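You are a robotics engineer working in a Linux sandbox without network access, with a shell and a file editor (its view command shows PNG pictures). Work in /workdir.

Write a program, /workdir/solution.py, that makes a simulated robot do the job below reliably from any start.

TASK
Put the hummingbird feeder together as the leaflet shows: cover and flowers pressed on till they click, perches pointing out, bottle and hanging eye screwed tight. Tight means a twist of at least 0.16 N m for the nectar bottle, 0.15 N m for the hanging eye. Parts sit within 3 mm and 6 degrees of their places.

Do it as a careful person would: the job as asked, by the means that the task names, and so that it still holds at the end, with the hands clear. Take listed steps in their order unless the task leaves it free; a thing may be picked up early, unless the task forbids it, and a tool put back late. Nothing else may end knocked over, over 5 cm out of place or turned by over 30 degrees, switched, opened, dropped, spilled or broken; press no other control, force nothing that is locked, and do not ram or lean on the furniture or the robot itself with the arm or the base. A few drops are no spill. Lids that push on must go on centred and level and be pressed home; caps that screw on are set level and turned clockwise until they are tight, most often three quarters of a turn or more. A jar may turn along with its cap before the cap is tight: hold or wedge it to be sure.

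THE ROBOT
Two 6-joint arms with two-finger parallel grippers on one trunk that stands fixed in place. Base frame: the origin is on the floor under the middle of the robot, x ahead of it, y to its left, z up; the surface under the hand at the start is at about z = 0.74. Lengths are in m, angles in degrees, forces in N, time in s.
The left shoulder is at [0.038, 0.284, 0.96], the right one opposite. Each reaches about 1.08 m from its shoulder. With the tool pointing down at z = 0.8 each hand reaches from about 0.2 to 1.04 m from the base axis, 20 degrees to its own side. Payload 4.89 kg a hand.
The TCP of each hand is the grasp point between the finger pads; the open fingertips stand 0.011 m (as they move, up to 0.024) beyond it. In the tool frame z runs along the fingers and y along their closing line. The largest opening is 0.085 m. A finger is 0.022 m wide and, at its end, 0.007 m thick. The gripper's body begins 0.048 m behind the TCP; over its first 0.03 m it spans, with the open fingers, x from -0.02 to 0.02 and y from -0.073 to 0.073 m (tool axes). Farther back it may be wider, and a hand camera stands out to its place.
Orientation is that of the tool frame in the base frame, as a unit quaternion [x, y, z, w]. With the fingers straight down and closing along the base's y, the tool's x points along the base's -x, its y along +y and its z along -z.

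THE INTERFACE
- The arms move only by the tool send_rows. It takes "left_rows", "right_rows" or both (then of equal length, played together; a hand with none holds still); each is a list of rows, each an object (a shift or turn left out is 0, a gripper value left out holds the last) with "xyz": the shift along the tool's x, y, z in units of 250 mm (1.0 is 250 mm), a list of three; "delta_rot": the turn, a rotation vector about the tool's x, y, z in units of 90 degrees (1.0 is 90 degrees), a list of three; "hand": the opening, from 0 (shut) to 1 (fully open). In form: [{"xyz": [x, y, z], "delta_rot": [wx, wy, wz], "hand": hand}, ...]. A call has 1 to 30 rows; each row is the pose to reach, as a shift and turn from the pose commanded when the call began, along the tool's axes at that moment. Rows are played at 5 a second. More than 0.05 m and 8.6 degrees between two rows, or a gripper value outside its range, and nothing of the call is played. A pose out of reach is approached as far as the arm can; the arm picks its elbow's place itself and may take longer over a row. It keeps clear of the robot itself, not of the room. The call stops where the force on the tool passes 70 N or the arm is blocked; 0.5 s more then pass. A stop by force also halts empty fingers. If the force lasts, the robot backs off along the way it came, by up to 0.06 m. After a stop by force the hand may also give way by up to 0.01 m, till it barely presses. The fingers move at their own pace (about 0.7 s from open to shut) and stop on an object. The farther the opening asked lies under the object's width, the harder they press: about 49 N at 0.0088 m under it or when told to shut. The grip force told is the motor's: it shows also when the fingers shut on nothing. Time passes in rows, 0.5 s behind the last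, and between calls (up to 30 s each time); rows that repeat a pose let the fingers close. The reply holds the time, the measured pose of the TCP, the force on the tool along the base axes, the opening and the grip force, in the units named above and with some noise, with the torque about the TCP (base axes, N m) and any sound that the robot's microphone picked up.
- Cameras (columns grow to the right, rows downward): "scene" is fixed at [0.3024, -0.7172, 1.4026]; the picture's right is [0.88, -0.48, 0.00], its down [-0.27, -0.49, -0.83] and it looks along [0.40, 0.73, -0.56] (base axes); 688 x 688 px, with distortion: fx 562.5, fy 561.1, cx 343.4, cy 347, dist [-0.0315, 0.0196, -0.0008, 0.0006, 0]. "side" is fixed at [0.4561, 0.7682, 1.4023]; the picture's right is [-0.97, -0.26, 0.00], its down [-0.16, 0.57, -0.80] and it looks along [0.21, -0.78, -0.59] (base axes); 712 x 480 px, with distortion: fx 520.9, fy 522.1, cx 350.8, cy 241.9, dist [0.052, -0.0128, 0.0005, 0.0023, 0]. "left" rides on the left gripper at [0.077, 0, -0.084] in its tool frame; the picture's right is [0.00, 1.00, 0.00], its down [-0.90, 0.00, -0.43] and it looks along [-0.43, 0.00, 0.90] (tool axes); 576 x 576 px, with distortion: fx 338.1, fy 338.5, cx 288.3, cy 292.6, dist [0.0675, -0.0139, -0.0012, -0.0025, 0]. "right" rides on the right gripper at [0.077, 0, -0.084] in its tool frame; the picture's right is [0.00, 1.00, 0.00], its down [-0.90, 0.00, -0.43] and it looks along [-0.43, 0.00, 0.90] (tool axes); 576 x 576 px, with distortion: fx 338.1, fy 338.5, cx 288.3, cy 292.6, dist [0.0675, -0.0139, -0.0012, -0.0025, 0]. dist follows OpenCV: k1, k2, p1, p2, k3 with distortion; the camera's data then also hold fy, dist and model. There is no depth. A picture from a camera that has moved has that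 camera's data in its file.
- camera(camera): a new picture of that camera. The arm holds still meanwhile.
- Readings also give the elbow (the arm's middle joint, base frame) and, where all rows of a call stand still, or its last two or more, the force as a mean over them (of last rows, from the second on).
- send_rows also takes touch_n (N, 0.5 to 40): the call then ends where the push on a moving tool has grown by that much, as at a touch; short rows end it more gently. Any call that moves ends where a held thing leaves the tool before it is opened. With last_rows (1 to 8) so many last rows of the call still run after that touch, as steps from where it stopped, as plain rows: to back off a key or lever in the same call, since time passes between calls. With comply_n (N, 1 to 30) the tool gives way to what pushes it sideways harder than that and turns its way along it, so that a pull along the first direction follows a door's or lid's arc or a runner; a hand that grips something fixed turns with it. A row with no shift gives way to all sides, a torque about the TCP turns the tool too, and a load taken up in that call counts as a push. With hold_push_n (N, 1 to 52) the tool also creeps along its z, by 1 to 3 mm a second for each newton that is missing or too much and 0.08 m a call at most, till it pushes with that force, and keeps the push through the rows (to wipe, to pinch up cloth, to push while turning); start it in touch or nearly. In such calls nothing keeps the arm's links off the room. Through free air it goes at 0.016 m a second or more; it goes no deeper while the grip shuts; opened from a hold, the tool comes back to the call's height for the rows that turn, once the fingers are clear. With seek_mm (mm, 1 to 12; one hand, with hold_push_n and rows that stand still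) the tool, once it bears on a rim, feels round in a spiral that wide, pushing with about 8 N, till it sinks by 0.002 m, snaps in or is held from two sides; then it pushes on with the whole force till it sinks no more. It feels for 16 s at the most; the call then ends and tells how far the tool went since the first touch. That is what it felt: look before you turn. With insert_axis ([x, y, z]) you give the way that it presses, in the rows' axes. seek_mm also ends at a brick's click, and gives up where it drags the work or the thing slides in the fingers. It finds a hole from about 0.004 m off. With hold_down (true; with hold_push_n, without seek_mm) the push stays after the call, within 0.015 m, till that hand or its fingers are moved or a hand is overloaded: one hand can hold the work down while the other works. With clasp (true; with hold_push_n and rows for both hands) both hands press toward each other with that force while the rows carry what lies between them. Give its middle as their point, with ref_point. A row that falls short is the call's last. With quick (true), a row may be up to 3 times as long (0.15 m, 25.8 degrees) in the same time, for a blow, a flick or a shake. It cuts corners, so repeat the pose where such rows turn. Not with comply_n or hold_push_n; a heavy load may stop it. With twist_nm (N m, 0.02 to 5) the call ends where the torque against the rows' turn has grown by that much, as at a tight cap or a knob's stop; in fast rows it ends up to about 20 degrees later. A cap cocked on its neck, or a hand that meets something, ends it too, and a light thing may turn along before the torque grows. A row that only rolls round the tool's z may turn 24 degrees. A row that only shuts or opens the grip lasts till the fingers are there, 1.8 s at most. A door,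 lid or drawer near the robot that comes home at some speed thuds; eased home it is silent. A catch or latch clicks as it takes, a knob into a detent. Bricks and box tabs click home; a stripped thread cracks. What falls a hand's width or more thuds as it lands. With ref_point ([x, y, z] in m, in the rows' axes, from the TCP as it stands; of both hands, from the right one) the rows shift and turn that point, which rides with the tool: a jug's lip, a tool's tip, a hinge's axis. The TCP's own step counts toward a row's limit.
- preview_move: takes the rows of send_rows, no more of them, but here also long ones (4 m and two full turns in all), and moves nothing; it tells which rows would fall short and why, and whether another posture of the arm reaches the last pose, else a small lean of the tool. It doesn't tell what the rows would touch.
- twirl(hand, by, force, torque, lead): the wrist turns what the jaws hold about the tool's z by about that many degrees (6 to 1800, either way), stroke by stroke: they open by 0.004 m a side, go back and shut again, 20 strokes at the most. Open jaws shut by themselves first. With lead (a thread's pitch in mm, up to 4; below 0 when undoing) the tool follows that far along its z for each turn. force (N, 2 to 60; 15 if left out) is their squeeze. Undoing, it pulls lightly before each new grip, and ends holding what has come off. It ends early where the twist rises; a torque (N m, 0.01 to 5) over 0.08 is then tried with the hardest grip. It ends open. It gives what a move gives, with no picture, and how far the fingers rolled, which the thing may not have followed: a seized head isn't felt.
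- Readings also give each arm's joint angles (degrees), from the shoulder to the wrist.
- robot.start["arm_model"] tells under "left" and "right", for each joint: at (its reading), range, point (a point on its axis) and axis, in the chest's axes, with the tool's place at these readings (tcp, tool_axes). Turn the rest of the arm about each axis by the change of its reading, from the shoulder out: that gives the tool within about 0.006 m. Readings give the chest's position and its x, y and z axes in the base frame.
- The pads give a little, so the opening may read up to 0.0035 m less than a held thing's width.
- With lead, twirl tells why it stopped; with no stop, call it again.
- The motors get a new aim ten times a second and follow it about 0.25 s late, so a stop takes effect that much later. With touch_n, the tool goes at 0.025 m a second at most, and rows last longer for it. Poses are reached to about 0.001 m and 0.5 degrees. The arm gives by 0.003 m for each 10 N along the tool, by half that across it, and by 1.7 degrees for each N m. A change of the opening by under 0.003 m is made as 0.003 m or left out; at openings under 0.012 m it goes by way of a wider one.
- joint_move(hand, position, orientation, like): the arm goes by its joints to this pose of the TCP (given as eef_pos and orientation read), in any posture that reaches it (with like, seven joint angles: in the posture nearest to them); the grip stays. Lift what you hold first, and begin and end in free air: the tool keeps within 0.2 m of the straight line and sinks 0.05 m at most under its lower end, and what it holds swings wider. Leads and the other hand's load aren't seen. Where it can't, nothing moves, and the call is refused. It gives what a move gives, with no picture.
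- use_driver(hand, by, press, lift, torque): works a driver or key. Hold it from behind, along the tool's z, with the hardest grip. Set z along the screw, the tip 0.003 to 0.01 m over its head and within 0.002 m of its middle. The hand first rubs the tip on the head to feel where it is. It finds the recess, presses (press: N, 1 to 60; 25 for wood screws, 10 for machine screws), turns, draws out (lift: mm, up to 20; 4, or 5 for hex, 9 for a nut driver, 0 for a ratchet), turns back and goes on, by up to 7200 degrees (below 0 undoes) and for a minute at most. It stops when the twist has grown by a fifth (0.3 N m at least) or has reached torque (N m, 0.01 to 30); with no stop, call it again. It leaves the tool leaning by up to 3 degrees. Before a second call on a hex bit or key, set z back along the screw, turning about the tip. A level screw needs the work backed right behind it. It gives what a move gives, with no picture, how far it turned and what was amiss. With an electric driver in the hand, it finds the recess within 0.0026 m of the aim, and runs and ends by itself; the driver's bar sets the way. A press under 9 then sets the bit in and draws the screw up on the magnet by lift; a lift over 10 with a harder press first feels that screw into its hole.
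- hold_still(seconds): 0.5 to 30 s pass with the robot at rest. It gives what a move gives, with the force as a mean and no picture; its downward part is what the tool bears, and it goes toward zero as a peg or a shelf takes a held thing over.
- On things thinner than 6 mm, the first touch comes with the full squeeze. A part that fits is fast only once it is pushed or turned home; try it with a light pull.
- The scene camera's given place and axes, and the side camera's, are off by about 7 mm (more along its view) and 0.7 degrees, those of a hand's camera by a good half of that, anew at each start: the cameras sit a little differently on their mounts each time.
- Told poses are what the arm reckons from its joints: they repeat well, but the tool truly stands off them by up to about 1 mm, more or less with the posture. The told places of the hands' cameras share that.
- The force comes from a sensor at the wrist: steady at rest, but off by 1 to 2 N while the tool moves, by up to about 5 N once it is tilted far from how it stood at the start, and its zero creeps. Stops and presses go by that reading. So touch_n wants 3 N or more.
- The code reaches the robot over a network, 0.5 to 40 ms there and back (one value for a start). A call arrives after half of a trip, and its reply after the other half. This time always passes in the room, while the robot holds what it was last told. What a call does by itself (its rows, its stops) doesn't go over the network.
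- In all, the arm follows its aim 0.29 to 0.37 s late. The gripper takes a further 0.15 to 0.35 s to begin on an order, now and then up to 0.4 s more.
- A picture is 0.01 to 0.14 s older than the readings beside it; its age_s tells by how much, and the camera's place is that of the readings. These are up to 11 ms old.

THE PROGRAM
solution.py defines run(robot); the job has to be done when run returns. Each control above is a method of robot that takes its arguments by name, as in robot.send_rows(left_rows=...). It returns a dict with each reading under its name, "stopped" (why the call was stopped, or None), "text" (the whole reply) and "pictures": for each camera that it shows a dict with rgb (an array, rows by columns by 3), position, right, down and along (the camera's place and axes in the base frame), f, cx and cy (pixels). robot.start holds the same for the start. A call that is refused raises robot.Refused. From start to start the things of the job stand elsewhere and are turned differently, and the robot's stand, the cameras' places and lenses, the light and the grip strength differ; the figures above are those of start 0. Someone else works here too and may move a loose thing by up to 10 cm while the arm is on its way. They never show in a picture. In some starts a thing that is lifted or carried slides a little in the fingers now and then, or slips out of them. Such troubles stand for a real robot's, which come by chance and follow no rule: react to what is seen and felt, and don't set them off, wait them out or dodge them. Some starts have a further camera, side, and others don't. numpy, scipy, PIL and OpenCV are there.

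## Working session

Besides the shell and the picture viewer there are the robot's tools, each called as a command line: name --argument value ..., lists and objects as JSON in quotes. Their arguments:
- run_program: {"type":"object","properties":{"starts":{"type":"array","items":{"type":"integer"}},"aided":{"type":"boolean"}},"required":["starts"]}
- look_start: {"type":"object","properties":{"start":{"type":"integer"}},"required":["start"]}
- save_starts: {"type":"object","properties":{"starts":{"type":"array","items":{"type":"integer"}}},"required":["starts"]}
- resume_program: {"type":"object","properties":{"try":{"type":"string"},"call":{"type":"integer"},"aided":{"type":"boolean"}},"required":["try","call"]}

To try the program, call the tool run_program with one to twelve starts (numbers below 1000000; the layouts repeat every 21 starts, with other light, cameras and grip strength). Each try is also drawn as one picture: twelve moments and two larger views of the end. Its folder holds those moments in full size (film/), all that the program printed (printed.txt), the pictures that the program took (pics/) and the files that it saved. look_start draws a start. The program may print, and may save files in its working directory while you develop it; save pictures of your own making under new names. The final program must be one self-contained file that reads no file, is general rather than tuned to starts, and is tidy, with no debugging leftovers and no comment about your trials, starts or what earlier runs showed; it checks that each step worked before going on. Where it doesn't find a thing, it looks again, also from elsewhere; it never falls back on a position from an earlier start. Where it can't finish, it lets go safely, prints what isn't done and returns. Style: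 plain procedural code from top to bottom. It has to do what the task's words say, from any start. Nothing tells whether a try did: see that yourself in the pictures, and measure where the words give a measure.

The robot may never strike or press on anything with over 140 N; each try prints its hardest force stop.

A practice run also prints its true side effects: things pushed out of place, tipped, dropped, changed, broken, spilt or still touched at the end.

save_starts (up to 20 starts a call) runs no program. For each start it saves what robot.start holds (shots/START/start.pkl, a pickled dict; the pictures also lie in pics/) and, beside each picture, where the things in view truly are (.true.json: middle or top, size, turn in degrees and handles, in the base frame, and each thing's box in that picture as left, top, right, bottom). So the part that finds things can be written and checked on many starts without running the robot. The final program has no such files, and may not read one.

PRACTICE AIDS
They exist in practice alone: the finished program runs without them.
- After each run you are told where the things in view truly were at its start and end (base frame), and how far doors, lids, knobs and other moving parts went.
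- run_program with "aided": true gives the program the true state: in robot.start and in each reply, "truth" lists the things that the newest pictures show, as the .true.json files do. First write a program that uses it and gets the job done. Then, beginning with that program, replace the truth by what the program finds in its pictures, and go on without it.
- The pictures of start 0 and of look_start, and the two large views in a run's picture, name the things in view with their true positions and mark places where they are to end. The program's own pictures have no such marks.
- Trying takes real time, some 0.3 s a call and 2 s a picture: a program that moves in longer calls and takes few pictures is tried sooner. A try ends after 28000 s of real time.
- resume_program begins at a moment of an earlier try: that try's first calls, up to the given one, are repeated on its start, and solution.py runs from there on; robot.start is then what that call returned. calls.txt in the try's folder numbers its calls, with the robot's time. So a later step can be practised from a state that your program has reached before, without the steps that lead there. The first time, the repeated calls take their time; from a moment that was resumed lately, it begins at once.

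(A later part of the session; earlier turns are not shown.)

```bash
cd /workdir && cat src/a_shapes.py src/b_arm.py
```

```text
"""Puts the hummingbird feeder together with two arms.

The hand cameras pick the parts out by colour and fit their shapes to the outlines. Each part is
gripped in the least awkward way that clears its neighbours, passed to the other hand where it has
to be turned upright, measured in the fingers and lowered onto its seat by touch. Then it is pressed
till it clicks or screwed till it is tight, and looked at before the next part is begun.

Poses are 4 x 4 matrices in the base frame. Lengths are in mm and angles in degrees.
"""
from itertools import product

import cv2
import numpy as np
from numpy.linalg import inv, norm
from scipy.ndimage import map_coordinates
from scipy.spatial import ConvexHull, cKDTree
from scipy.spatial.transform import Rotation

TABLE = 740.0
HANDS = ("left", "right")
OTHER = {"left": "right", "right": "left"}
SIDE = {"left": 1, "right": -1}
WIDE = 85.0

world = {}   # the robot, its last reply, the arms' models and the cameras' mounts
things = []  # what is known to stand on the table, to sit on the feeder or to be in a hand
held = {}    # hand: the thing in it


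# ---------------------------------------------------------------- poses

def shift(x=0.0, y=0.0, z=0.0):
    pose = np.eye(4)
    pose[:3, 3] = x, y, z
    return pose


def turn(x=0.0, y=0.0, z=0.0):
    """The pose of a rotation vector."""
    pose = np.eye(4)
    pose[:3, :3] = cv2.Rodrigues(np.radians([x, y, z]))[0]
    return pose


def turn_of(pose):
    return np.degrees(Rotation.from_matrix(pose[:3, :3]).as_rotvec())


def turn_onto(start, end):
    """The least turn that takes one direction into another."""
    axis = np.cross(start, end)
    angle = np.degrees(np.arctan2(norm(axis), np.dot(start, end)))
    return turn(*angle * axis / norm(axis)) if norm(axis) > 1e-9 else turn(y=angle)


def about(point, motion):
    return shift(*point) @ motion @ shift(*-np.asarray(point))


def placed(pose, points):
    return points @ pose[:3, :3].T + pose[:3, 3]


def angle_between(first, second):
    return np.degrees(np.arccos(np.clip(np.dot(first, second) / norm(first) / norm(second), -1, 1)))


def between(start, end, step=45.0, angle=8.0):
    """Evenly spaced poses that lead from start to end."""
    way, swing = end[:3, 3] - start[:3, 3], turn_of(inv(start) @ end)
    count = int(np.ceil(max(norm(way) / step, norm(swing) / angle, 1)))
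    return [shift(*way * k / count) @ start @ turn(*swing * k / count) for k in range(1, count + 1)]


UP = np.array([0.0, 0.0, 1.0])
DOWN = turn(y=180)


# ---------------------------------------------------------------- the parts

def lathe(profile, x=0.0, sides=48):
    angles = np.arange(sides) * 2 * np.pi / sides
    return np.vstack([np.c_[x + r * np.cos(angles), r * np.sin(angles), np.full(sides, z)] for r, z in profile])


def box(x0, x1, y0, y1, z0, z1):
    return np.array([[x, y, z] for x in (x0, x1) for y in (y0, y1) for z in (z0, z1)], float)


def rod(start, end, radius, sides=12):
    way = np.subtract(end, start)
    return placed(shift(*start) @ turn_onto(UP, way), lathe([(radius, 0), (radius, norm(way))], sides=sides))


def around(piece, count):
    return [placed(turn(z=360 * k / count), piece) for k in range(count)]


def skin(pieces, spacing=4.0):
    """Points all over the surface of convex pieces."""
    points = []
    for piece in pieces:
        faces = np.unique(ConvexHull(piece).equations.round(4), axis=0)
        axes = [np.linspace(a, b, int((b - a) / spacing) + 2) for a, b in zip(piece.min(0), piece.max(0))]
        grid = np.stack(np.meshgrid(*axes), -1).reshape(-1, 3)
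        heights = grid @ faces[:, :3].T + faces[:, 3]
        near = np.abs(heights.max(1)) < spacing / 2
        points += [piece, (grid - heights.max(1)[:, None] * faces[heights.argmax(1), :3])[near]]
    return np.vstack(points)


# A shape is a set of convex pieces for each of its colours, the main colour first. Its origin lies
# under its axis, and z points up as the part sits in the finished feeder.
BASIN = lathe([(52, 0), (60, 8), (60, 28)], sides=72)
COVER = [lathe([(56, 0), (64, 5.5), (64, 10.5), (63.2, 12)], sides=72), lathe([(19, 12), (19, 28)], sides=24),
         *around(box(55, 77.7, -6.7, 6.7, 3.3, 11.2), 4)]
SHAPES = {
    "basin": {"red": [BASIN]},
    "cover": {"red": COVER},
    "base": {"red": [BASIN] + [piece + 19 * UP for piece in COVER]},
    "flower": {"yellow": [lathe([(2.4, 0), (3.7, 3), (3.7, 9)], sides=12),
                          lathe([(6.5, 9), (6.5, 19.8), (4.9, 22.3)], sides=16),
                          *around(lathe([(5, 9), (5, 11)], x=7.9, sides=16), 5)]},
    "perch": {"green": [box(-4, 4, -4, 4, 0, 12),
                        np.vstack([box(-5, 5, -5, 5, 12, 28), box(-6, 6, -5, 5, 13, 27), box(-5, 5, -6, 6, 13, 27)]),
                        rod((0, 0, 18.2), (14.3, 0, 18.2), 2.5), rod((14.3, 0, 18.2), (38, 0, 3), 2.5),
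                        rod((38, -20, 3), (38, 20, 3), 3)]},
    "bottle": {"pink": [lathe([(15, 0), (15, 20)], sides=24),
                        lathe([(15, 18), (28, 34), (28, 102), (25, 107), (18, 110)], sides=32)],
               "red": [lathe([(16.8, 110), (16.8, 114)], sides=32)],
               "brass": [lathe([(3, 114), (3, 126)], sides=8)]},
    "moat": {"red": [lathe([(20, 0), (27, 16)])]},
    "eye": {"green": [lathe([(8, 0), (8, 17)], sides=24), rod((0, -4, 30), (0, 4, 30), 14.3, sides=32)]},
    "flower holder": {"wood": [box(-92, 92, -20, 20, 0, 14)]},
    "bottle holder": {"wood": [box(-38, 38, -38, 38, 0, 10), lathe([(11, 10), (11, 26)], sides=12)]},
}
COLOUR = {kind: next(iter(shape)) for kind, shape in SHAPES.items()}
SKIN = {kind: skin(sum(shape.values(), [])) for kind, shape in SHAPES.items()}
SKIN["basin"] = SKIN["basin"][(SKIN["basin"][:, 2] < 4) | (norm(SKIN["basin"][:, :2], axis=1) > 55)]  # it is hollow
MIDDLE = {kind: (points.min(0) + points.max(0)) / 2 for kind, points in SKIN.items()}

# The ways a thing can lie: its own direction that then points down, and the turn after which it looks alike.
LIES = {
    "basin": [((0, 0, -1), 1)],
    "cover": [((0, 0, -1), 90)],
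    "base": [((0, 0, -1), 90)],
    "flower": [((0, 0, -1), 72), ((-0.66, 0, -0.75), 360), ((-0.87, 0, 0.5), 360), ((0, 0, 1), 72)],
    "perch": [((0, 0, -1), 360), ((0.56, 0, 0.83), 360), ((-0.32, 0.95, 0), 360), ((-0.32, -0.95, 0), 360),
              ((0, 0.84, 0.54), 360), ((0, -0.84, 0.54), 360), ((-1, 0, 0), 360)],
    "bottle": [((1, 0, 0), 360), ((0, 0, -1), 1)],
    "moat": [((0, 0, -1), 1), ((0, 0, 1), 1)],
    "eye": [((0, 0.99, 0.14), 360), ((0, 0, -1), 180)],
    "flower holder": [((0, 0, -1), 180)],
    "bottle holder": [((0, 0, -1), 90)],
}

# Where the parts sit, from the middle of the basin's foot.
QUARTERS = [turn(z=yaw) for yaw in (0, 90, 180, 270)]
SEATS = {
    "cover": [shift(z=19)],
    "flower": [quarter @ shift(45, 0, 24) for quarter in QUARTERS],
    "perch": [quarter @ shift(70, 0, 19) for quarter in QUARTERS],
    "bottle": [shift(z=31)],
    "moat": [shift(z=145)],
    "eye": [shift(z=148)],
}
# A part's height over its seat when it meets the rim, and when it has gone in as far as it goes freely.
ENTRY = {"cover": (9, 2), "flower": (8, 1), "perch": (12, 0), "bottle": (16, 6), "moat": (12, 0), "eye": (9, 4.5)}
SAG = about((0, 0, 6), turn(y=6))  # a perch hangs in its socket's play
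# Of the parts that screw on: the wrist's stroke, the opening in which they stand free, the turn that is too much.
THREADS = {"bottle": (220, 72, 1500), "eye": (180, 42, 3000)}
TIGHT = 0.26  # N m, with room over what the bottle and the eye ask for

# Ways to pinch a part: width, the height that the pads stay over, how far the tips go past the axis
# when they come from the side, the pinch's distance from the axis, turns about the axis, leans from it.
ALL_ROUND = np.arange(0, 360, 15)
LEANS = (0, -15, 15, -30, 30, -45, 45)
PINCHES = {
    "basin": [(3, 12, 11, radius, ALL_ROUND, LEANS) for radius in (58.5, -58.5)],
    "cover": [(38, 14, 11, 0, ALL_ROUND, LEANS)],
    "flower": [(12.8, 12.3, 11, 0, ALL_ROUND, LEANS)],
    "perch": [(12, 15, 11, 0, (0, 180), LEANS), (12, 22, 11, 0, (90, 270), LEANS)],
    "bottle": [(56, 72, 11, 0, ALL_ROUND, (0,))],
    "moat": [(54, 4, 11, 0, ALL_ROUND, LEANS)],
    "eye": [(8, 21, 11, 0, (0, 180), (0,))],
}
# Pinches of an end that leave the top free for the other hand, with that end's place for the distance.
# Here the pads stay under the height.
SIDEWAYS = [sign * lean for sign in (1, -1) for lean in (60, 75, 90, 105, 120)]
FOOT = turn(x=180)
LOW_PINCHES = {
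    "flower": [(7.4, 7.2, 5, FOOT, ALL_ROUND, (0, -30, 30, -60, 60, -75, 75, -90, 90))],
    "perch": [(8, 10.5, 4, FOOT, (0, 90, 180, 270), range(-90, 91, 15)),
              *[(6, 14, 4, shift(38, 20 * side, 3) @ turn(x=-90 * side), ALL_ROUND[::3], (0, -20, 20, -90, 90))
                for side in (1, -1)]],
    "bottle": [(56, 60, 14, FOOT, ALL_ROUND, SIDEWAYS)],
    "moat": [(51, 13, 11, FOOT, ALL_ROUND, LEANS)],
    "eye": [(16, 15, 5, FOOT, ALL_ROUND, SIDEWAYS + [-45, 45, -98, 98])],
}


def middle_of(kind, pose):
    return placed(pose, MIDDLE[kind])


def loose(kind):
    return [thing for thing in things if thing["kind"] == kind and "seat" not in thing and "grip" not in thing]


def mounted(kind):
    return [thing for thing in things if thing["kind"] == kind and "seat" in thing]


def missing():
    """The parts that aren't on the feeder yet, in the leaflet's order."""
    return [kind for kind, seats in SEATS.items() if kind in world["kinds"] for _ in seats[len(mounted(kind)):]]


def forget(thing):
    things[:] = [other for other in things if other is not thing]


def set_pose(thing, pose):
    """Notes a thing's place; what sits on the feeder goes with its base."""
    thing["pose"] = pose
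    if thing["kind"] == "base":
        for other in things:
            if "seat" in other:
                other["pose"] = pose @ other["seat"]


# ---------------------------------------------------------------- the hands and arms

def fingertip(opening):
    """How far the fingertips stand beyond the TCP."""
    return np.sqrt(57.15 ** 2 - (opening / 2 - 5.3) ** 2) - 32.4


def hand_boxes(opening):
    """Boxes round the pad, finger, links, body and camera, for the tool's side with positive y."""
    tip, half = fingertip(opening), opening / 2
    return np.array([[-11, 11, half, half + 7.5, tip - 19, tip],
                     [-11, 11, half, half + 17, tip - 37, tip - 19],
                     [-20, 20, max(half - 11, 0), half + 31, -48, tip - 37],
                     [-38, 38, 0, max(half + 31, 60), -140, -48],
                     [38, 102, 0, 26, -128, -72]])


def hand_points(opening, count=2):
    grids = [np.meshgrid(*[np.linspace(a, b, count) for a, b in part.reshape(3, 2)]) for part in hand_boxes(opening)]
    points = np.vstack([np.stack(grid, -1).reshape(-1, 3) for grid in grids])
    return np.vstack([points, points * (1, -1, 1)])


def hand_gap(tool, boxes, points):
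    """The least distance between the hand's boxes and points."""
    local = placed(inv(tool), points)
    local[:, 1] = np.abs(local[:, 1])
    outside = np.maximum(np.maximum(boxes[:, None, 0::2] - local, local - boxes[:, None, 1::2]), 0)
    return np.sqrt((outside ** 2).sum(2).min())


def arm_pose(hand, angles):
    """The tool's pose and the joints' places and axes for six joint angles."""
    model = world["arms"][hand]
    pose, points, axes = world["chest"], [], []
    for angle, at, point, axis in zip(angles, model["at"], model["point"], model["axis"]):
        points.append(placed(pose, point))
        axes.append(pose[:3, :3] @ axis)
        pose = pose @ about(point, turn(*axis * (angle - at)))
    return pose @ model["tool"], np.array(points), np.array(axes)


def arm_angles(hand, tool):
    """Joint angles that reach a pose with some room to their limits, or None."""
    model = world["arms"][hand]
    angles = model["at"].copy()
    for _ in range(30):
        pose, points, axes = arm_pose(hand, angles)
        error = np.r_[tool[:3, 3] - pose[:3, 3], 300 * np.radians(turn_of(tool @ inv(pose)))]
        if norm(error) < 0.5:
            angles[5] = (angles[5] + 180) % 360 - 180
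            room = np.minimum(angles - model["range"][:, 0], model["range"][:, 1] - angles)
            return angles if room.min() > 6 and room[2] > 14 and 20 < angles[4] < 160 else None
        slopes = np.vstack([np.cross(axes, pose[:3, 3] - points).T, 300 * axes.T])
        step = np.degrees(slopes.T @ np.linalg.solve(slopes @ slopes.T + 100 * np.eye(6), error))
        angles += step / max(1, np.abs(step[:5]).max() / 25)
        angles[2] = max(angles[2], 8)
    return None


def outward(hand, point):
    """The level direction from the arm's first joint to a point."""
    way = (point - placed(world["chest"], world["arms"][hand]["point"][0])) * (1, 1, 0)
    return way / norm(way)


def tool_of(hand):
    pose = shift(*1000 * np.array(world["reply"][hand + "_eef_pos"]))
    pose[:3, :3] = Rotation.from_quat(world["reply"][hand + "_orientation"]).as_matrix()
    return pose


def angles_of(hand):
    return np.delete(world["reply"][hand + "_joint angles"], 2)


def roll_of(hand):
    """The angle of the wrist's last joint, counted about the tool's z for either arm."""
    model = world["arms"][hand]
    return angles_of(hand)[5] * np.sign(model["axis"][5] @ model["tool"][:3, 2])


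def opening_of(hand):
    return 1000 * world["reply"][hand + "_gripper_width"]


def load_on(hand):
    """The upward force on the tool and the twist about the upright."""
    return np.array([world["reply"][hand + "_contact_force"][2], world["reply"][hand + "_moment"][2]])


def send(hand, poses, opening=None, **options):
    """Moves the tool through poses, counted from where it is measured. Tells whether it got through."""
    for first in range(0, len(poses), 30):
        rows, start = [], inv(poses[first - 1] if first else tool_of(hand))
        for pose in poses[first:first + 30]:
            rows.append({"xyz": list((start @ pose)[:3, 3] / 250), "delta_rot": list(turn_of(start @ pose) / 90)})
            if opening is not None:
                rows[-1]["hand"] = float(np.clip(opening / WIDE, 0, 1))
        reply = world["reply"] = world["robot"].send_rows(**{hand + "_rows": rows}, **options)
        heard = " ".join(line for line in reply["text"].splitlines() if "heard" in line)
        world["clicked"] |= "snap" in heard or "click" in heard
        world["unlatched"] |= "pop" in heard and "base" in world["kinds"]
        if hand in held:
            held[hand]["pose"] = tool_of(hand) @ held[hand]["grip"]
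        if reply["stopped"]:
            world["slipped"] |= "left the tool" in reply["stopped"]
            return False
    return True


def move(hand, goal, opening=None, step=45.0, **options):
    """Moves the tool in a straight line and lets it settle."""
    return send(hand, between(tool_of(hand), goal, step) + [goal], opening, **options)


def set_fingers(hand, opening):
    send(hand, [tool_of(hand)] * 2, opening)
    return opening_of(hand)


def shortfall(hand, tool):
    """How far the hand, with what it holds, hangs under the height at which it clears everything."""
    points = hand_points(0)
    if hand in held:
        points = np.vstack([points, placed(held[hand]["grip"], SKIN[held[hand]["kind"]])])
    tops = [placed(thing["pose"], SKIN[thing["kind"]])[:, 2].max() for thing in things if "grip" not in thing]
    return max(0.0, max([TABLE + 55] + tops) + 20 - placed(tool, points)[:, 2].min())


def overhead(hand, tool):
    """The pose over this one that clears everything, drawn in toward the arm as far as reach demands."""
    raised = shift(z=shortfall(hand, tool)) @ tool
    for pull in range(0, 161, 20):
        pose = shift(*-pull * outward(hand, tool[:3, 3])) @ raised
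        angles = arm_angles(hand, pose)
        if angles is not None:
            return pose, angles
    return raised, None


def travel(hand, goal, opening=None, alone=True):
    """Goes up, across with each joint turning evenly, and down to the goal. The other arm makes room first."""
    if alone:
        park(OTHER[hand])
    start = tool_of(hand)
    if norm(goal[:3, 3] - start[:3, 3]) < 25 and norm(turn_of(inv(start) @ goal)) < 10:
        return move(hand, goal, opening)
    (first, first_angles), (last, last_angles) = overhead(hand, start), overhead(hand, goal)
    if last_angles is None:
        return False
    if first_angles is None:
        first_angles = angles_of(hand)
    count = len(between(first, last)) + int(abs(last_angles[5] - first_angles[5]) // 180) * 20
    across = [arm_pose(hand, angles)[0] for angles in np.linspace(first_angles, last_angles, count + 2)[1:-1]]
    poses = [start]
    for pose in [first] + [shift(z=shortfall(hand, pose)) @ pose for pose in across] + [last, goal]:
        if not np.allclose(pose, poses[-1], atol=1e-4):
            poses += between(poses[-1], pose, 48.0, 8.4)
    return send(hand, poses[1:] + [goal], opening) and norm(tool_of(hand)[:3, 3] - goal[:3, 3]) < 6


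def park(hand):
    pose = shift(430, 520 * SIDE[hand], 1030) @ DOWN
    if norm(tool_of(hand)[:3, 3] - pose[:3, 3]) > 30:
        travel(hand, pose, alone=False)
```

```bash
cd /workdir && cat src/c_see.py
```

```text
# ---------------------------------------------------------------- seeing

def read_picture(hand, picture, tool, opening):
    """Undoes the lens and the colour cast, and marks the parts' colours and what the fingers hide."""
    focal, centre = picture["f"], np.array([picture["cx"], picture["cy"]])
    lens = np.array([[focal, 0, centre[0]], [0, picture["fy"], centre[1]], [0, 0, 1]])
    plain = np.array([[focal, 0, centre[0]], [0, focal, centre[1]], [0, 0, 1]])
    rgb = cv2.undistort(picture["rgb"], lens, np.array(picture["dist"], float), None, plain).astype(np.float32)
    sample = rgb[::4, ::4].reshape(-1, 3)
    grey = sample[(sample.max(1) > 90) & (np.ptp(sample, axis=1) < 0.28 * sample.max(1))]
    rgb /= np.median(grey / grey.mean(1, keepdims=True), axis=0)
    smooth = cv2.GaussianBlur(rgb, (0, 0), 0.7)
    r, g, b = np.moveaxis(smooth, 2, 0)
    rosy, warm = (r - g) / (r + 12), (g - b) / (r + 12)
    masks = {"green": (g - np.maximum(r, b)) / (g + 12) > 0.17,
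             "yellow": ((warm > 0.42) & (g > 0.66 * r) | (warm > 0.25) & (rosy < 0.42 * warm)) & (r > 0.95 * g),
             "red": (rosy > 0.36) & (warm < 0.13)}
    masks["pink"] = (rosy > 0.05) & (warm < 0.3 * rosy) & ~masks["red"]
    masks["wood"] = (rosy > 0.1) & (warm > 0.15) & ~masks["yellow"]
    for colour, mask in masks.items():
        mask = mask.astype(np.uint8)
        if colour in ("pink", "wood"):
            mask = cv2.morphologyEx(cv2.medianBlur(mask, 5), cv2.MORPH_OPEN, np.ones((5, 5), np.uint8))
            mask = 1 - grown(~grown(mask, 6), 6).astype(np.uint8)
        borders = cv2.findContours(mask, cv2.RETR_EXTERNAL, cv2.CHAIN_APPROX_NONE)[0]
        masks[colour] = cv2.drawContours(mask, borders, -1, 1, cv2.FILLED) > 0
    masks["pink"] &= ~masks["red"]
    view = {"hand": hand, "camera": camera_pose(picture), "tool": tool, "focal": focal, "centre": centre,
            "rgb": rgb, "masks": masks}
    tip, half = fingertip(opening), opening / 2
    pad = box(-12, 12, half - 0.5, half + 9, tip - 40, tip + 1)
    pads = paint(outlines(view, [pad, pad * (1, -1, 1)], tool), rgb.shape[:2])
    dark = (smooth.max(2) < 75) & (np.ptp(smooth, axis=2) < 14)
    view["hidden"] = grown(dark | pads, 1)
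    covered = view["hidden"].copy()
    view["edges"] = {}
    for colour, mask in masks.items():
        view["edges"][colour] = find_edges(rgb, mask, covered)
        covered |= mask
    view["covered"] = covered
    return view


def camera_pose(picture):
    pose = shift(*1000 * np.array(picture["position"]))
    pose[:3, :3] = Rotation.from_matrix(np.array([picture["right"], picture["down"], picture["along"]]).T).as_matrix()
    return pose


def look(hand):
    picture = world["robot"].camera(camera=hand)["pictures"][hand]
    return read_picture(hand, picture, tool_of(hand), opening_of(hand))


def find_edges(rgb, mask, covered):
    """Points on a mask's border, to a fraction of a pixel, with their outward directions."""
    borders = cv2.findContours(mask.astype(np.uint8), cv2.RETR_EXTERNAL, cv2.CHAIN_APPROX_NONE)[0]
    points = np.vstack([np.zeros((0, 2), int)] + [border[::2, 0] for border in borders if len(border) > 20])
    soft = cv2.GaussianBlur(mask.astype(np.float32), (0, 0), 1.5)
    normals = -np.stack([cv2.Sobel(soft, cv2.CV_32F, *order)[points[:, 1], points[:, 0]]
                         for order in ((1, 0), (0, 1))], 1)
    normals /= norm(normals, axis=1, keepdims=True) + 1e-9
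    probes = points[:, None] + np.arange(-2, 3.1, 0.5)[:, None] * normals[:, None]
    colours = np.stack([map_coordinates(rgb[..., k], probes[..., ::-1].T, order=1, mode="nearest").T
                        for k in range(3)], 2)
    contrast = colours[:, :1] - colours[:, -1:]
    share = ((colours - colours[:, -1:]) * contrast).sum(2) / ((contrast ** 2).sum(2) + 1e-6)
    points = points + (np.clip(share, 0, 1).sum(1, keepdims=True) / 2 - 2.25) * normals
    column, row = np.clip(np.round(probes[:, -1]).astype(int), 0, len(mask) - 1).T
    keep = (points.min(1) > 4) & (points.max(1) < len(mask) - 5) & ~(mask | covered)[row, column]
    return points[keep], normals[keep]


def camera_of(view):
    return view["camera"] @ world["mount error"][view["hand"]]


def project(view, points):
    local = placed(inv(camera_of(view)), points)
    return view["centre"] + view["focal"] * local[..., :2] / np.maximum(local[..., 2:], 20)


def on_level(view, pixel, height):
    """The point at a height that a pixel shows."""
    camera = camera_of(view)
    ray = camera[:3, :3] @ np.r_[(pixel - view["centre"]) / view["focal"], 1]
    return camera[:3, 3] + ray * (height - camera[2, 3]) / min(ray[2], -1e-3)


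def outlines(view, pieces, pose):
    return [cv2.convexHull(project(view, placed(pose, piece)).astype(np.float32))[:, 0] for piece in pieces]


def paint(polygons, size, corner=(0, 0), scale=1.0):
    """The pixels whose middles lie within any of the convex polygons."""
    fine = np.zeros((3 * size[0], 3 * size[1]), np.uint8)
    for polygon in polygons:
        cv2.fillConvexPoly(fine, np.round(((polygon - corner) * scale * 3 + 1) * 16).astype(np.int32), 1, shift=4)
    return fine[1::3, 1::3] > 0


def grown(mask, radius):
    return cv2.dilate(mask.astype(np.uint8), cv2.getStructuringElement(cv2.MORPH_ELLIPSE, (2 * radius + 1,) * 2)) > 0


def stencil(view, kind, pose, scale=1.0):
    """A thing's silhouette and a band round it, with the picture's pixel at their corner."""
    polygons = outlines(view, SHAPES[kind][COLOUR[kind]], pose)
    low, high = np.vstack(polygons).min(0), np.vstack(polygons).max(0)
    band = int(np.clip(round(0.07 * (high - low).max() * scale), 2, 6))
    corner = np.floor(low - (band + 1) / scale)
    size = np.ceil((high - corner) * scale).astype(int)[::-1] + band + 2
    inside = paint(polygons, size, corner, scale)
    return inside, grown(inside, band) & ~inside, corner


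def cut_out(image, corner, size, scale=1.0, border=0.0):
    if scale < 1:
        image = cv2.blur(image.astype(np.float32), (int(0.5 / scale) * 2 + 1,) * 2)
    mapping = np.array([[scale, 0, -scale * corner[0]], [0, scale, -scale * corner[1]]])
    return cv2.warpAffine(image.astype(np.float32), mapping, (int(size[1]), int(size[0])), borderValue=border)


def in_sight(view, kind, pose):
    local = placed(inv(camera_of(view)), middle_of(kind, pose))
    return 40 < local[2] and norm(local) < 560 and np.abs(local[:2]).max() < 0.85 * local[2]


def same_place(thing, kind, pose):
    distance = norm(middle_of(thing["kind"], thing["pose"]) - middle_of(kind, pose))
    return COLOUR[thing["kind"]] == COLOUR[kind] and distance < 16


def silhouettes(view, listed, colour=None):
    """The outlines of the listed things, or of what they have of one colour."""
    return [polygon for thing in listed if placed(inv(camera_of(view)), thing["pose"][:3, 3])[2] > 60
            for own, pieces in SHAPES[thing["kind"]].items() if colour in (None, own)
            for polygon in outlines(view, pieces, thing["pose"])]


def apart_from_others(views, thing):
    """The views without the edges that other things of the same colour make."""
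    colour, others, kept = COLOUR[thing["kind"]], [other for other in things if other is not thing], []
    for view in views:
        points, normals = view["edges"][colour]
        theirs = grown(paint(silhouettes(view, others, colour), view["hidden"].shape), 3)
        taken = theirs[tuple(points.T[::-1].astype(int))]
        kept.append(view | {"edges": view["edges"] | {colour: (points[~taken], normals[~taken])}})
    return kept


def likeness(views, kind, pose):
    """How well the pictures show a thing at a pose (1 at best), and in how many it would be seen.

    What others of its colour fill doesn't count, nor what higher things or unknown ones may hide.
    """
    scores, weights, middle = [0.0], [1e-6], middle_of(kind, pose)
    others = [thing for thing in things
              if norm((thing["pose"][:3, 3] - middle)[:2]) < 220 and not same_place(thing, kind, pose)]
    higher = [thing for thing in others if middle_of(thing["kind"], thing["pose"])[2] > middle[2]]
    for view in views:
        if in_sight(view, kind, pose):
            inside, band, corner = stencil(view, kind, pose)
            own, hidden, covered = (cut_out(mask, corner, inside.shape, border=border) > 0 for mask, border in
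                                    ((view["masks"][COLOUR[kind]], 0), (view["hidden"], 1), (view["covered"], 1)))
            taken = paint(silhouettes(view, others, COLOUR[kind]) + silhouettes(view, higher), inside.shape, corner)
            clear = ~grown(taken, 2) & (own | ~hidden)
            shown = clear & (own | ~covered | paint(silhouettes(view, others), inside.shape, corner))
            if shown[inside].mean() > (0.15 if kind == "base" else 0.3) and (band & clear).any():
                scores.append(own[inside & shown].mean() - own[band & clear].mean())
                weights.append(shown[inside].mean())
    return np.average(scores, weights=weights), sum(weights)


def outline_gaps(view, colour, pieces, pose, gate):
    """For the edges near a shape's outline: their distance from it, its normal and its point in space."""
    corners = [placed(pose, piece) for piece in pieces]
    pixels = [project(view, piece) for piece in corners]
    edges, normals = view["edges"][colour]
    near = ((edges > np.vstack(pixels).min(0) - gate) & (edges < np.vstack(pixels).max(0) + gate)).all(1)
    edges, normals = edges[near], normals[near]
    gaps, across, points = np.full(len(edges), np.inf), np.zeros((len(edges), 2)), np.zeros((len(edges), 3))
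    for corner, pixel in zip(corners, pixels):
        starts = cv2.convexHull(pixel.astype(np.float32), returnPoints=False)[:, 0]
        ends = np.roll(starts, -1)
        sides = pixel[ends] - pixel[starts]
        lengths = norm(sides, axis=1) + 1e-9
        out = sides[:, ::-1] * (1, -1) / lengths[:, None]
        heights = np.where(lengths > 1e-3, edges @ out.T - (out * pixel[starts]).sum(1), -np.inf)
        nearer = heights.max(1) < gaps
        k = heights.argmax(1)[nearer]
        share = np.clip(((edges[nearer] - pixel[starts[k]]) * sides[k]).sum(1) / lengths[k] ** 2, 0, 1)[:, None]
        gaps[nearer], across[nearer] = heights.max(1)[nearer], out[k]
        points[nearer] = (1 - share) * corner[starts[k]] + share * corner[ends[k]]
    keep = (np.abs(gaps) < gate) & ((across * normals).sum(1) > 0.5)
    return gaps[keep], across[keep], points[keep]


def fit(views, kind, pose, spread, axes=np.eye(3), pivot=None, calibrate=False):
    """Moves a shape till its outlines lie on the pictures' edges.

    spread tells how far it may be off along the axes and about them, through its middle or a pivot.
    The outlines may also swell a little, as blur makes them, and a flower may spin on its stem.
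    With calibrate, the camera's place on its mount is found as well.
    """
    views = [view for view in views if in_sight(view, kind, pose)]
    firmness = 1 / np.r_[spread, 0.5, 30 if kind == "flower" else 0.001, [4] * 3, [0.5] * 3][:14 if calibrate else 8]
    total = np.zeros(len(firmness))
    for gate in (30, 30, 20) * calibrate + (14, 14, 10, 7, 5, 3, 3, 2, 2):
        middle = middle_of(kind, pose) if pivot is None else pivot
        rows, wanted = [np.diag(firmness)], [-firmness * total]
        for view in views:
            camera = camera_of(view)
            for colour in SHAPES[kind].keys() & view["edges"].keys():
                gaps, across, points = outline_gaps(view, colour, SHAPES[kind][colour], pose, gate)
                local = placed(inv(camera), points)
                pull = np.c_[across, -(across * local[:, :2]).sum(1) / local[:, 2]] * view["focal"] / local[:, 2:]
                force = pull @ camera[:3, :3].T
                slopes = np.c_[force @ axes, np.radians(np.cross(points - middle, force)) @ axes, np.ones(len(gaps)),
                               np.radians(np.cross(points - pose[:3, 3], force)) @ pose[:3, 2],
                               -pull, -np.radians(np.cross(local, pull))][:, :len(total)]
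                weights = (1 - (gaps / gate) ** 2) / max(1.0, gate / 3) * (0.3 if colour == "pink" else 1.0)
                rows.append(slopes * weights[:, None])
                wanted.append((gaps - total[6]) * weights)
        step = np.linalg.lstsq(np.vstack(rows), np.concatenate(wanted), rcond=None)[0]
        total += step
        pose = shift(*axes @ step[:3]) @ about(middle, turn(*axes @ step[3:6])) @ pose @ turn(z=step[7])
        if calibrate:
            hand = views[0]["hand"]
            world["mount error"][hand] = world["mount error"][hand] @ shift(*step[8:11]) @ turn(*step[11:])
    return pose


FLAT = (30, 30, 0.001, 0.001, 0.001, 30)  # the spread of a thing that lies flat on its support
LEANING = (30, 30, 6, 12, 12, 30)          # and of one that may lean on another


def lying(kind, down, yaw, point, level):
    """The pose of a thing that lies on a level with its middle over a point."""
    pose = turn(z=yaw) @ turn_onto(down, -UP)
    middle = middle_of(kind, pose)
    return shift(point[0] - middle[0], point[1] - middle[1], level - placed(pose, SKIN[kind])[:, 2].min()) @ pose


def aligned(views, pose, yaws):
    """The base's pose after the turn at which its sockets and the parts on it fall best on their colours."""
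    marks = [("red", points) for points in around(box(68, 75, -5, 5, 22, 30), 4)]
    marks += [(COLOUR[thing["kind"]], placed(thing["seat"], SKIN[thing["kind"]][::5]))
              for thing in mounted("flower") + mounted("perch")]
    poses, match = np.array([pose @ turn(z=yaw) for yaw in yaws]), -0.001 * np.abs(yaws)
    for view in views:
        for colour, points in marks:
            pixels = project(view, points @ poses[:, :3, :3].transpose(0, 2, 1) + pose[:3, 3])
            match += map_coordinates(view["masks"][colour].astype(float), pixels.T[::-1], order=0).mean(0) / len(views)
    return poses[match.argmax()]


def settle(views, kind, pose):
    """Fits a thing as lying flat or, where several pictures show that clearly better, as leaning."""
    pose = fit(views, kind, pose, FLAT)
    if kind == "base":
        pose = fit(views, kind, aligned(views, pose, np.arange(-44, 45, 2)), FLAT)
    score, seen = likeness(views, kind, pose)
    if seen > 1.2 and score < 0.85 and kind != "base":
        leaning = fit(views, kind, pose, LEANING)
        height = placed(leaning, SKIN[kind])[:, 2].min() - TABLE
        leaning = fit(views, kind, shift(z=max(-height, 0)) @ leaning, FLAT)
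        better = likeness(views, kind, leaning)[0]
        if better > score + 0.05 and (height > 5 or angle_between(leaning[2, :3], pose[2, :3]) > 5):
            return leaning, better - 0.04
    return pose, score


def guesses(view, kind, blob, fresh, level):
    """For each way to lie and each turn, the place in a blob where a thing's silhouette matches best."""
    spot = np.array([blob[0] + blob[2] / 2, blob[1] + blob[3] / 2])
    span = np.ptp(SKIN[kind], axis=0).max() * view["focal"] / norm(on_level(view, spot, level) - camera_of(view)[:3, 3])
    if fresh[blob[1]:blob[1] + blob[3], blob[0]:blob[0] + blob[2]].sum() < 0.04 * span ** 2:
        return []
    scale = min(1.0, 48 / span)
    corner, size = blob[:2] - span, np.ceil((blob[[3, 2]] + 2 * span) * scale)
    own = cut_out(fresh, corner, size, scale)
    signs = own - (1 - cut_out(view["covered"], corner, size, scale, border=1.0))
    found = []
    for down, period in LIES[kind]:
        for yaw in range(0, period, 15):
            height = middle_of(kind, lying(kind, down, 0, (0, 0), level))[2]
            pose = lying(kind, down, yaw, on_level(view, spot, height), level)
            inside, band, origin = stencil(view, kind, pose, scale)
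            if (np.array(inside.shape) <= size).all():
                match = (cv2.matchTemplate(signs, inside.astype(np.float32), cv2.TM_CCORR) / inside.sum()
                         - cv2.matchTemplate(own, band.astype(np.float32), cv2.TM_CCORR) / band.sum())
                _, score, _, best = cv2.minMaxLoc(match)
                point = on_level(view, spot + corner + np.array(best) / scale - origin, height)
                found.append((score, kind, lying(kind, down, yaw, point, level)))
    return found


def on_table(point):
    return 470 < point[0] < 1100 and abs(point[1]) < 600


def identify(view, views, colour, blob, fresh):
    """The thing that explains a blob of colour best in all the pictures, or None."""
    point = on_level(view, blob[:2] + blob[2:4] / 2, TABLE + 12)
    if not on_table(point) or norm(point - camera_of(view)[:3, 3]) > 520:
        return None
    kinds = [kind for kind in world["kinds"] if COLOUR[kind] == colour]
    found = [guess for kind in kinds for guess in guesses(view, kind, blob, fresh, TABLE)]
    if any(norm((point - base["pose"][:3, 3])[:2]) < 90 for base in loose("base")):
        found += [guess for kind in kinds if kind in ("flower", "perch", "eye")
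                  for guess in guesses(view, kind, blob, fresh, TABLE + 31)]
    tried, best = [], {"score": 0.7 if colour == "red" else 0.55}
    found.sort(key=lambda guess: -guess[0])
    for score, kind, pose in found:
        before = [at for other, at in tried if other == kind]
        alike = [at for at in before if norm(pose[2] - at[2]) < 0.1]
        if score > max(0.1, found[0][0] - 0.4) and (
                not alike or len(before) < 4 and all(norm(turn_of(inv(at) @ pose)) > 35 for at in alike)):
            tried.append((kind, pose))
            pose, score = settle(views, kind, fit([view], kind, pose, FLAT))
            # Things mostly stand upright, and a basin fills nearly all of a cover's outline.
            score += 0.1 * (kind == "basin") - 0.03 * (pose[2, 2] < 0.999)
            # At the back it takes two pictures to tell a part from its drawing on the leaflet.
            if score > best["score"] and likeness(views, kind, pose)[1] > (1.2 if pose[0, 3] > 990 else 0.55):
                if kind == "base":
                    pose = aligned(views, pose, np.arange(-180, 180, 90))
                best = {"kind": kind, "pose": pose, "score": score, "studied": False}
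    return best if "kind" in best else None


def unexplained(view, colour):
    """The pixels of a colour that belong to no known thing."""
    return view["masks"][colour] & ~grown(paint(silhouettes(view, things, colour), view["hidden"].shape), 3)


def take_stock(views, colours=("red", "green", "yellow", "pink", "wood")):
    """Updates the list of things: follows those that moved a little, drops those that are gone, adds new ones."""
    for thing in [thing for kind in world["kinds"] for thing in loose(kind)]:
        score, seen = likeness(views, thing["kind"], thing["pose"])
        if seen > 0.55 and score < 0.75:
            forget(thing)
            pose, score = settle(views, thing["kind"], thing["pose"])
            if score > 0.35:
                things.append(thing)
                set_pose(thing, pose if score > 0.55 else thing["pose"])
    for colour in colours:
        blobs = [(view, blob) for view in views
                 for blob in cv2.connectedComponentsWithStats(unexplained(view, colour).astype(np.uint8))[2][1:]
                 if blob[4] > 60]
        blobs.sort(key=lambda pair: norm(pair[1][:2] + pair[1][2:4] / 2 - pair[0]["centre"] * (1, 0.75)))
        for view, blob in blobs:
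            while True:
                thing = identify(view, views, colour, blob, unexplained(view, colour))
                if thing is None or not add(thing):
                    break


def add(thing):
    """Lists a newly seen thing, unless it is one that is listed there already."""
    if any(same_place(other, thing["kind"], thing["pose"]) for other in things):
        return False
    if thing["kind"] == "base":
        for other in loose("base") + [other for kind in SEATS for other in loose(kind)
                                      if norm(other["pose"][:2, 3] - thing["pose"][:2, 3]) < 80]:
            forget(other)
    things.append(thing)
    set_pose(thing, thing["pose"])
    return True


def facing(hand, orientation, point, distance, spot=(0, -0.23)):
    """The pose, turned like orientation and high enough, whose camera has a point at a spot of its picture."""
    ray = orientation[:3, :3] @ world["mount"][:3, :3] @ np.r_[spot, 1] / norm(np.r_[spot, 1])
    pose = shift(*point - ray * distance - placed(orientation, world["mount"][:3, 3])) @ orientation
    return shift(*ray * shortfall(hand, pose) / min(ray[2], -0.5)) @ pose


def look_at(hand, point, distance, yaw=0, spot=(0, -0.23), preferred=()):
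    """Takes a picture of a point, with the tool turned as preferred or leaning outward as far as reach demands.

    Gives a list of views, which is empty if the hand didn't get there.
    """
    leaning = [turn(*lean * np.cross(outward(hand, point), UP)) @ turn(z=yaw) @ DOWN for lean in range(0, 51, 10)]
    for orientation in [*preferred, *leaning]:
        pose = facing(hand, orientation, point, distance, spot)
        if arm_angles(hand, pose) is not None:
            return [look(hand)] if travel(hand, pose, None if hand in held else WIDE) else []
    return []
```

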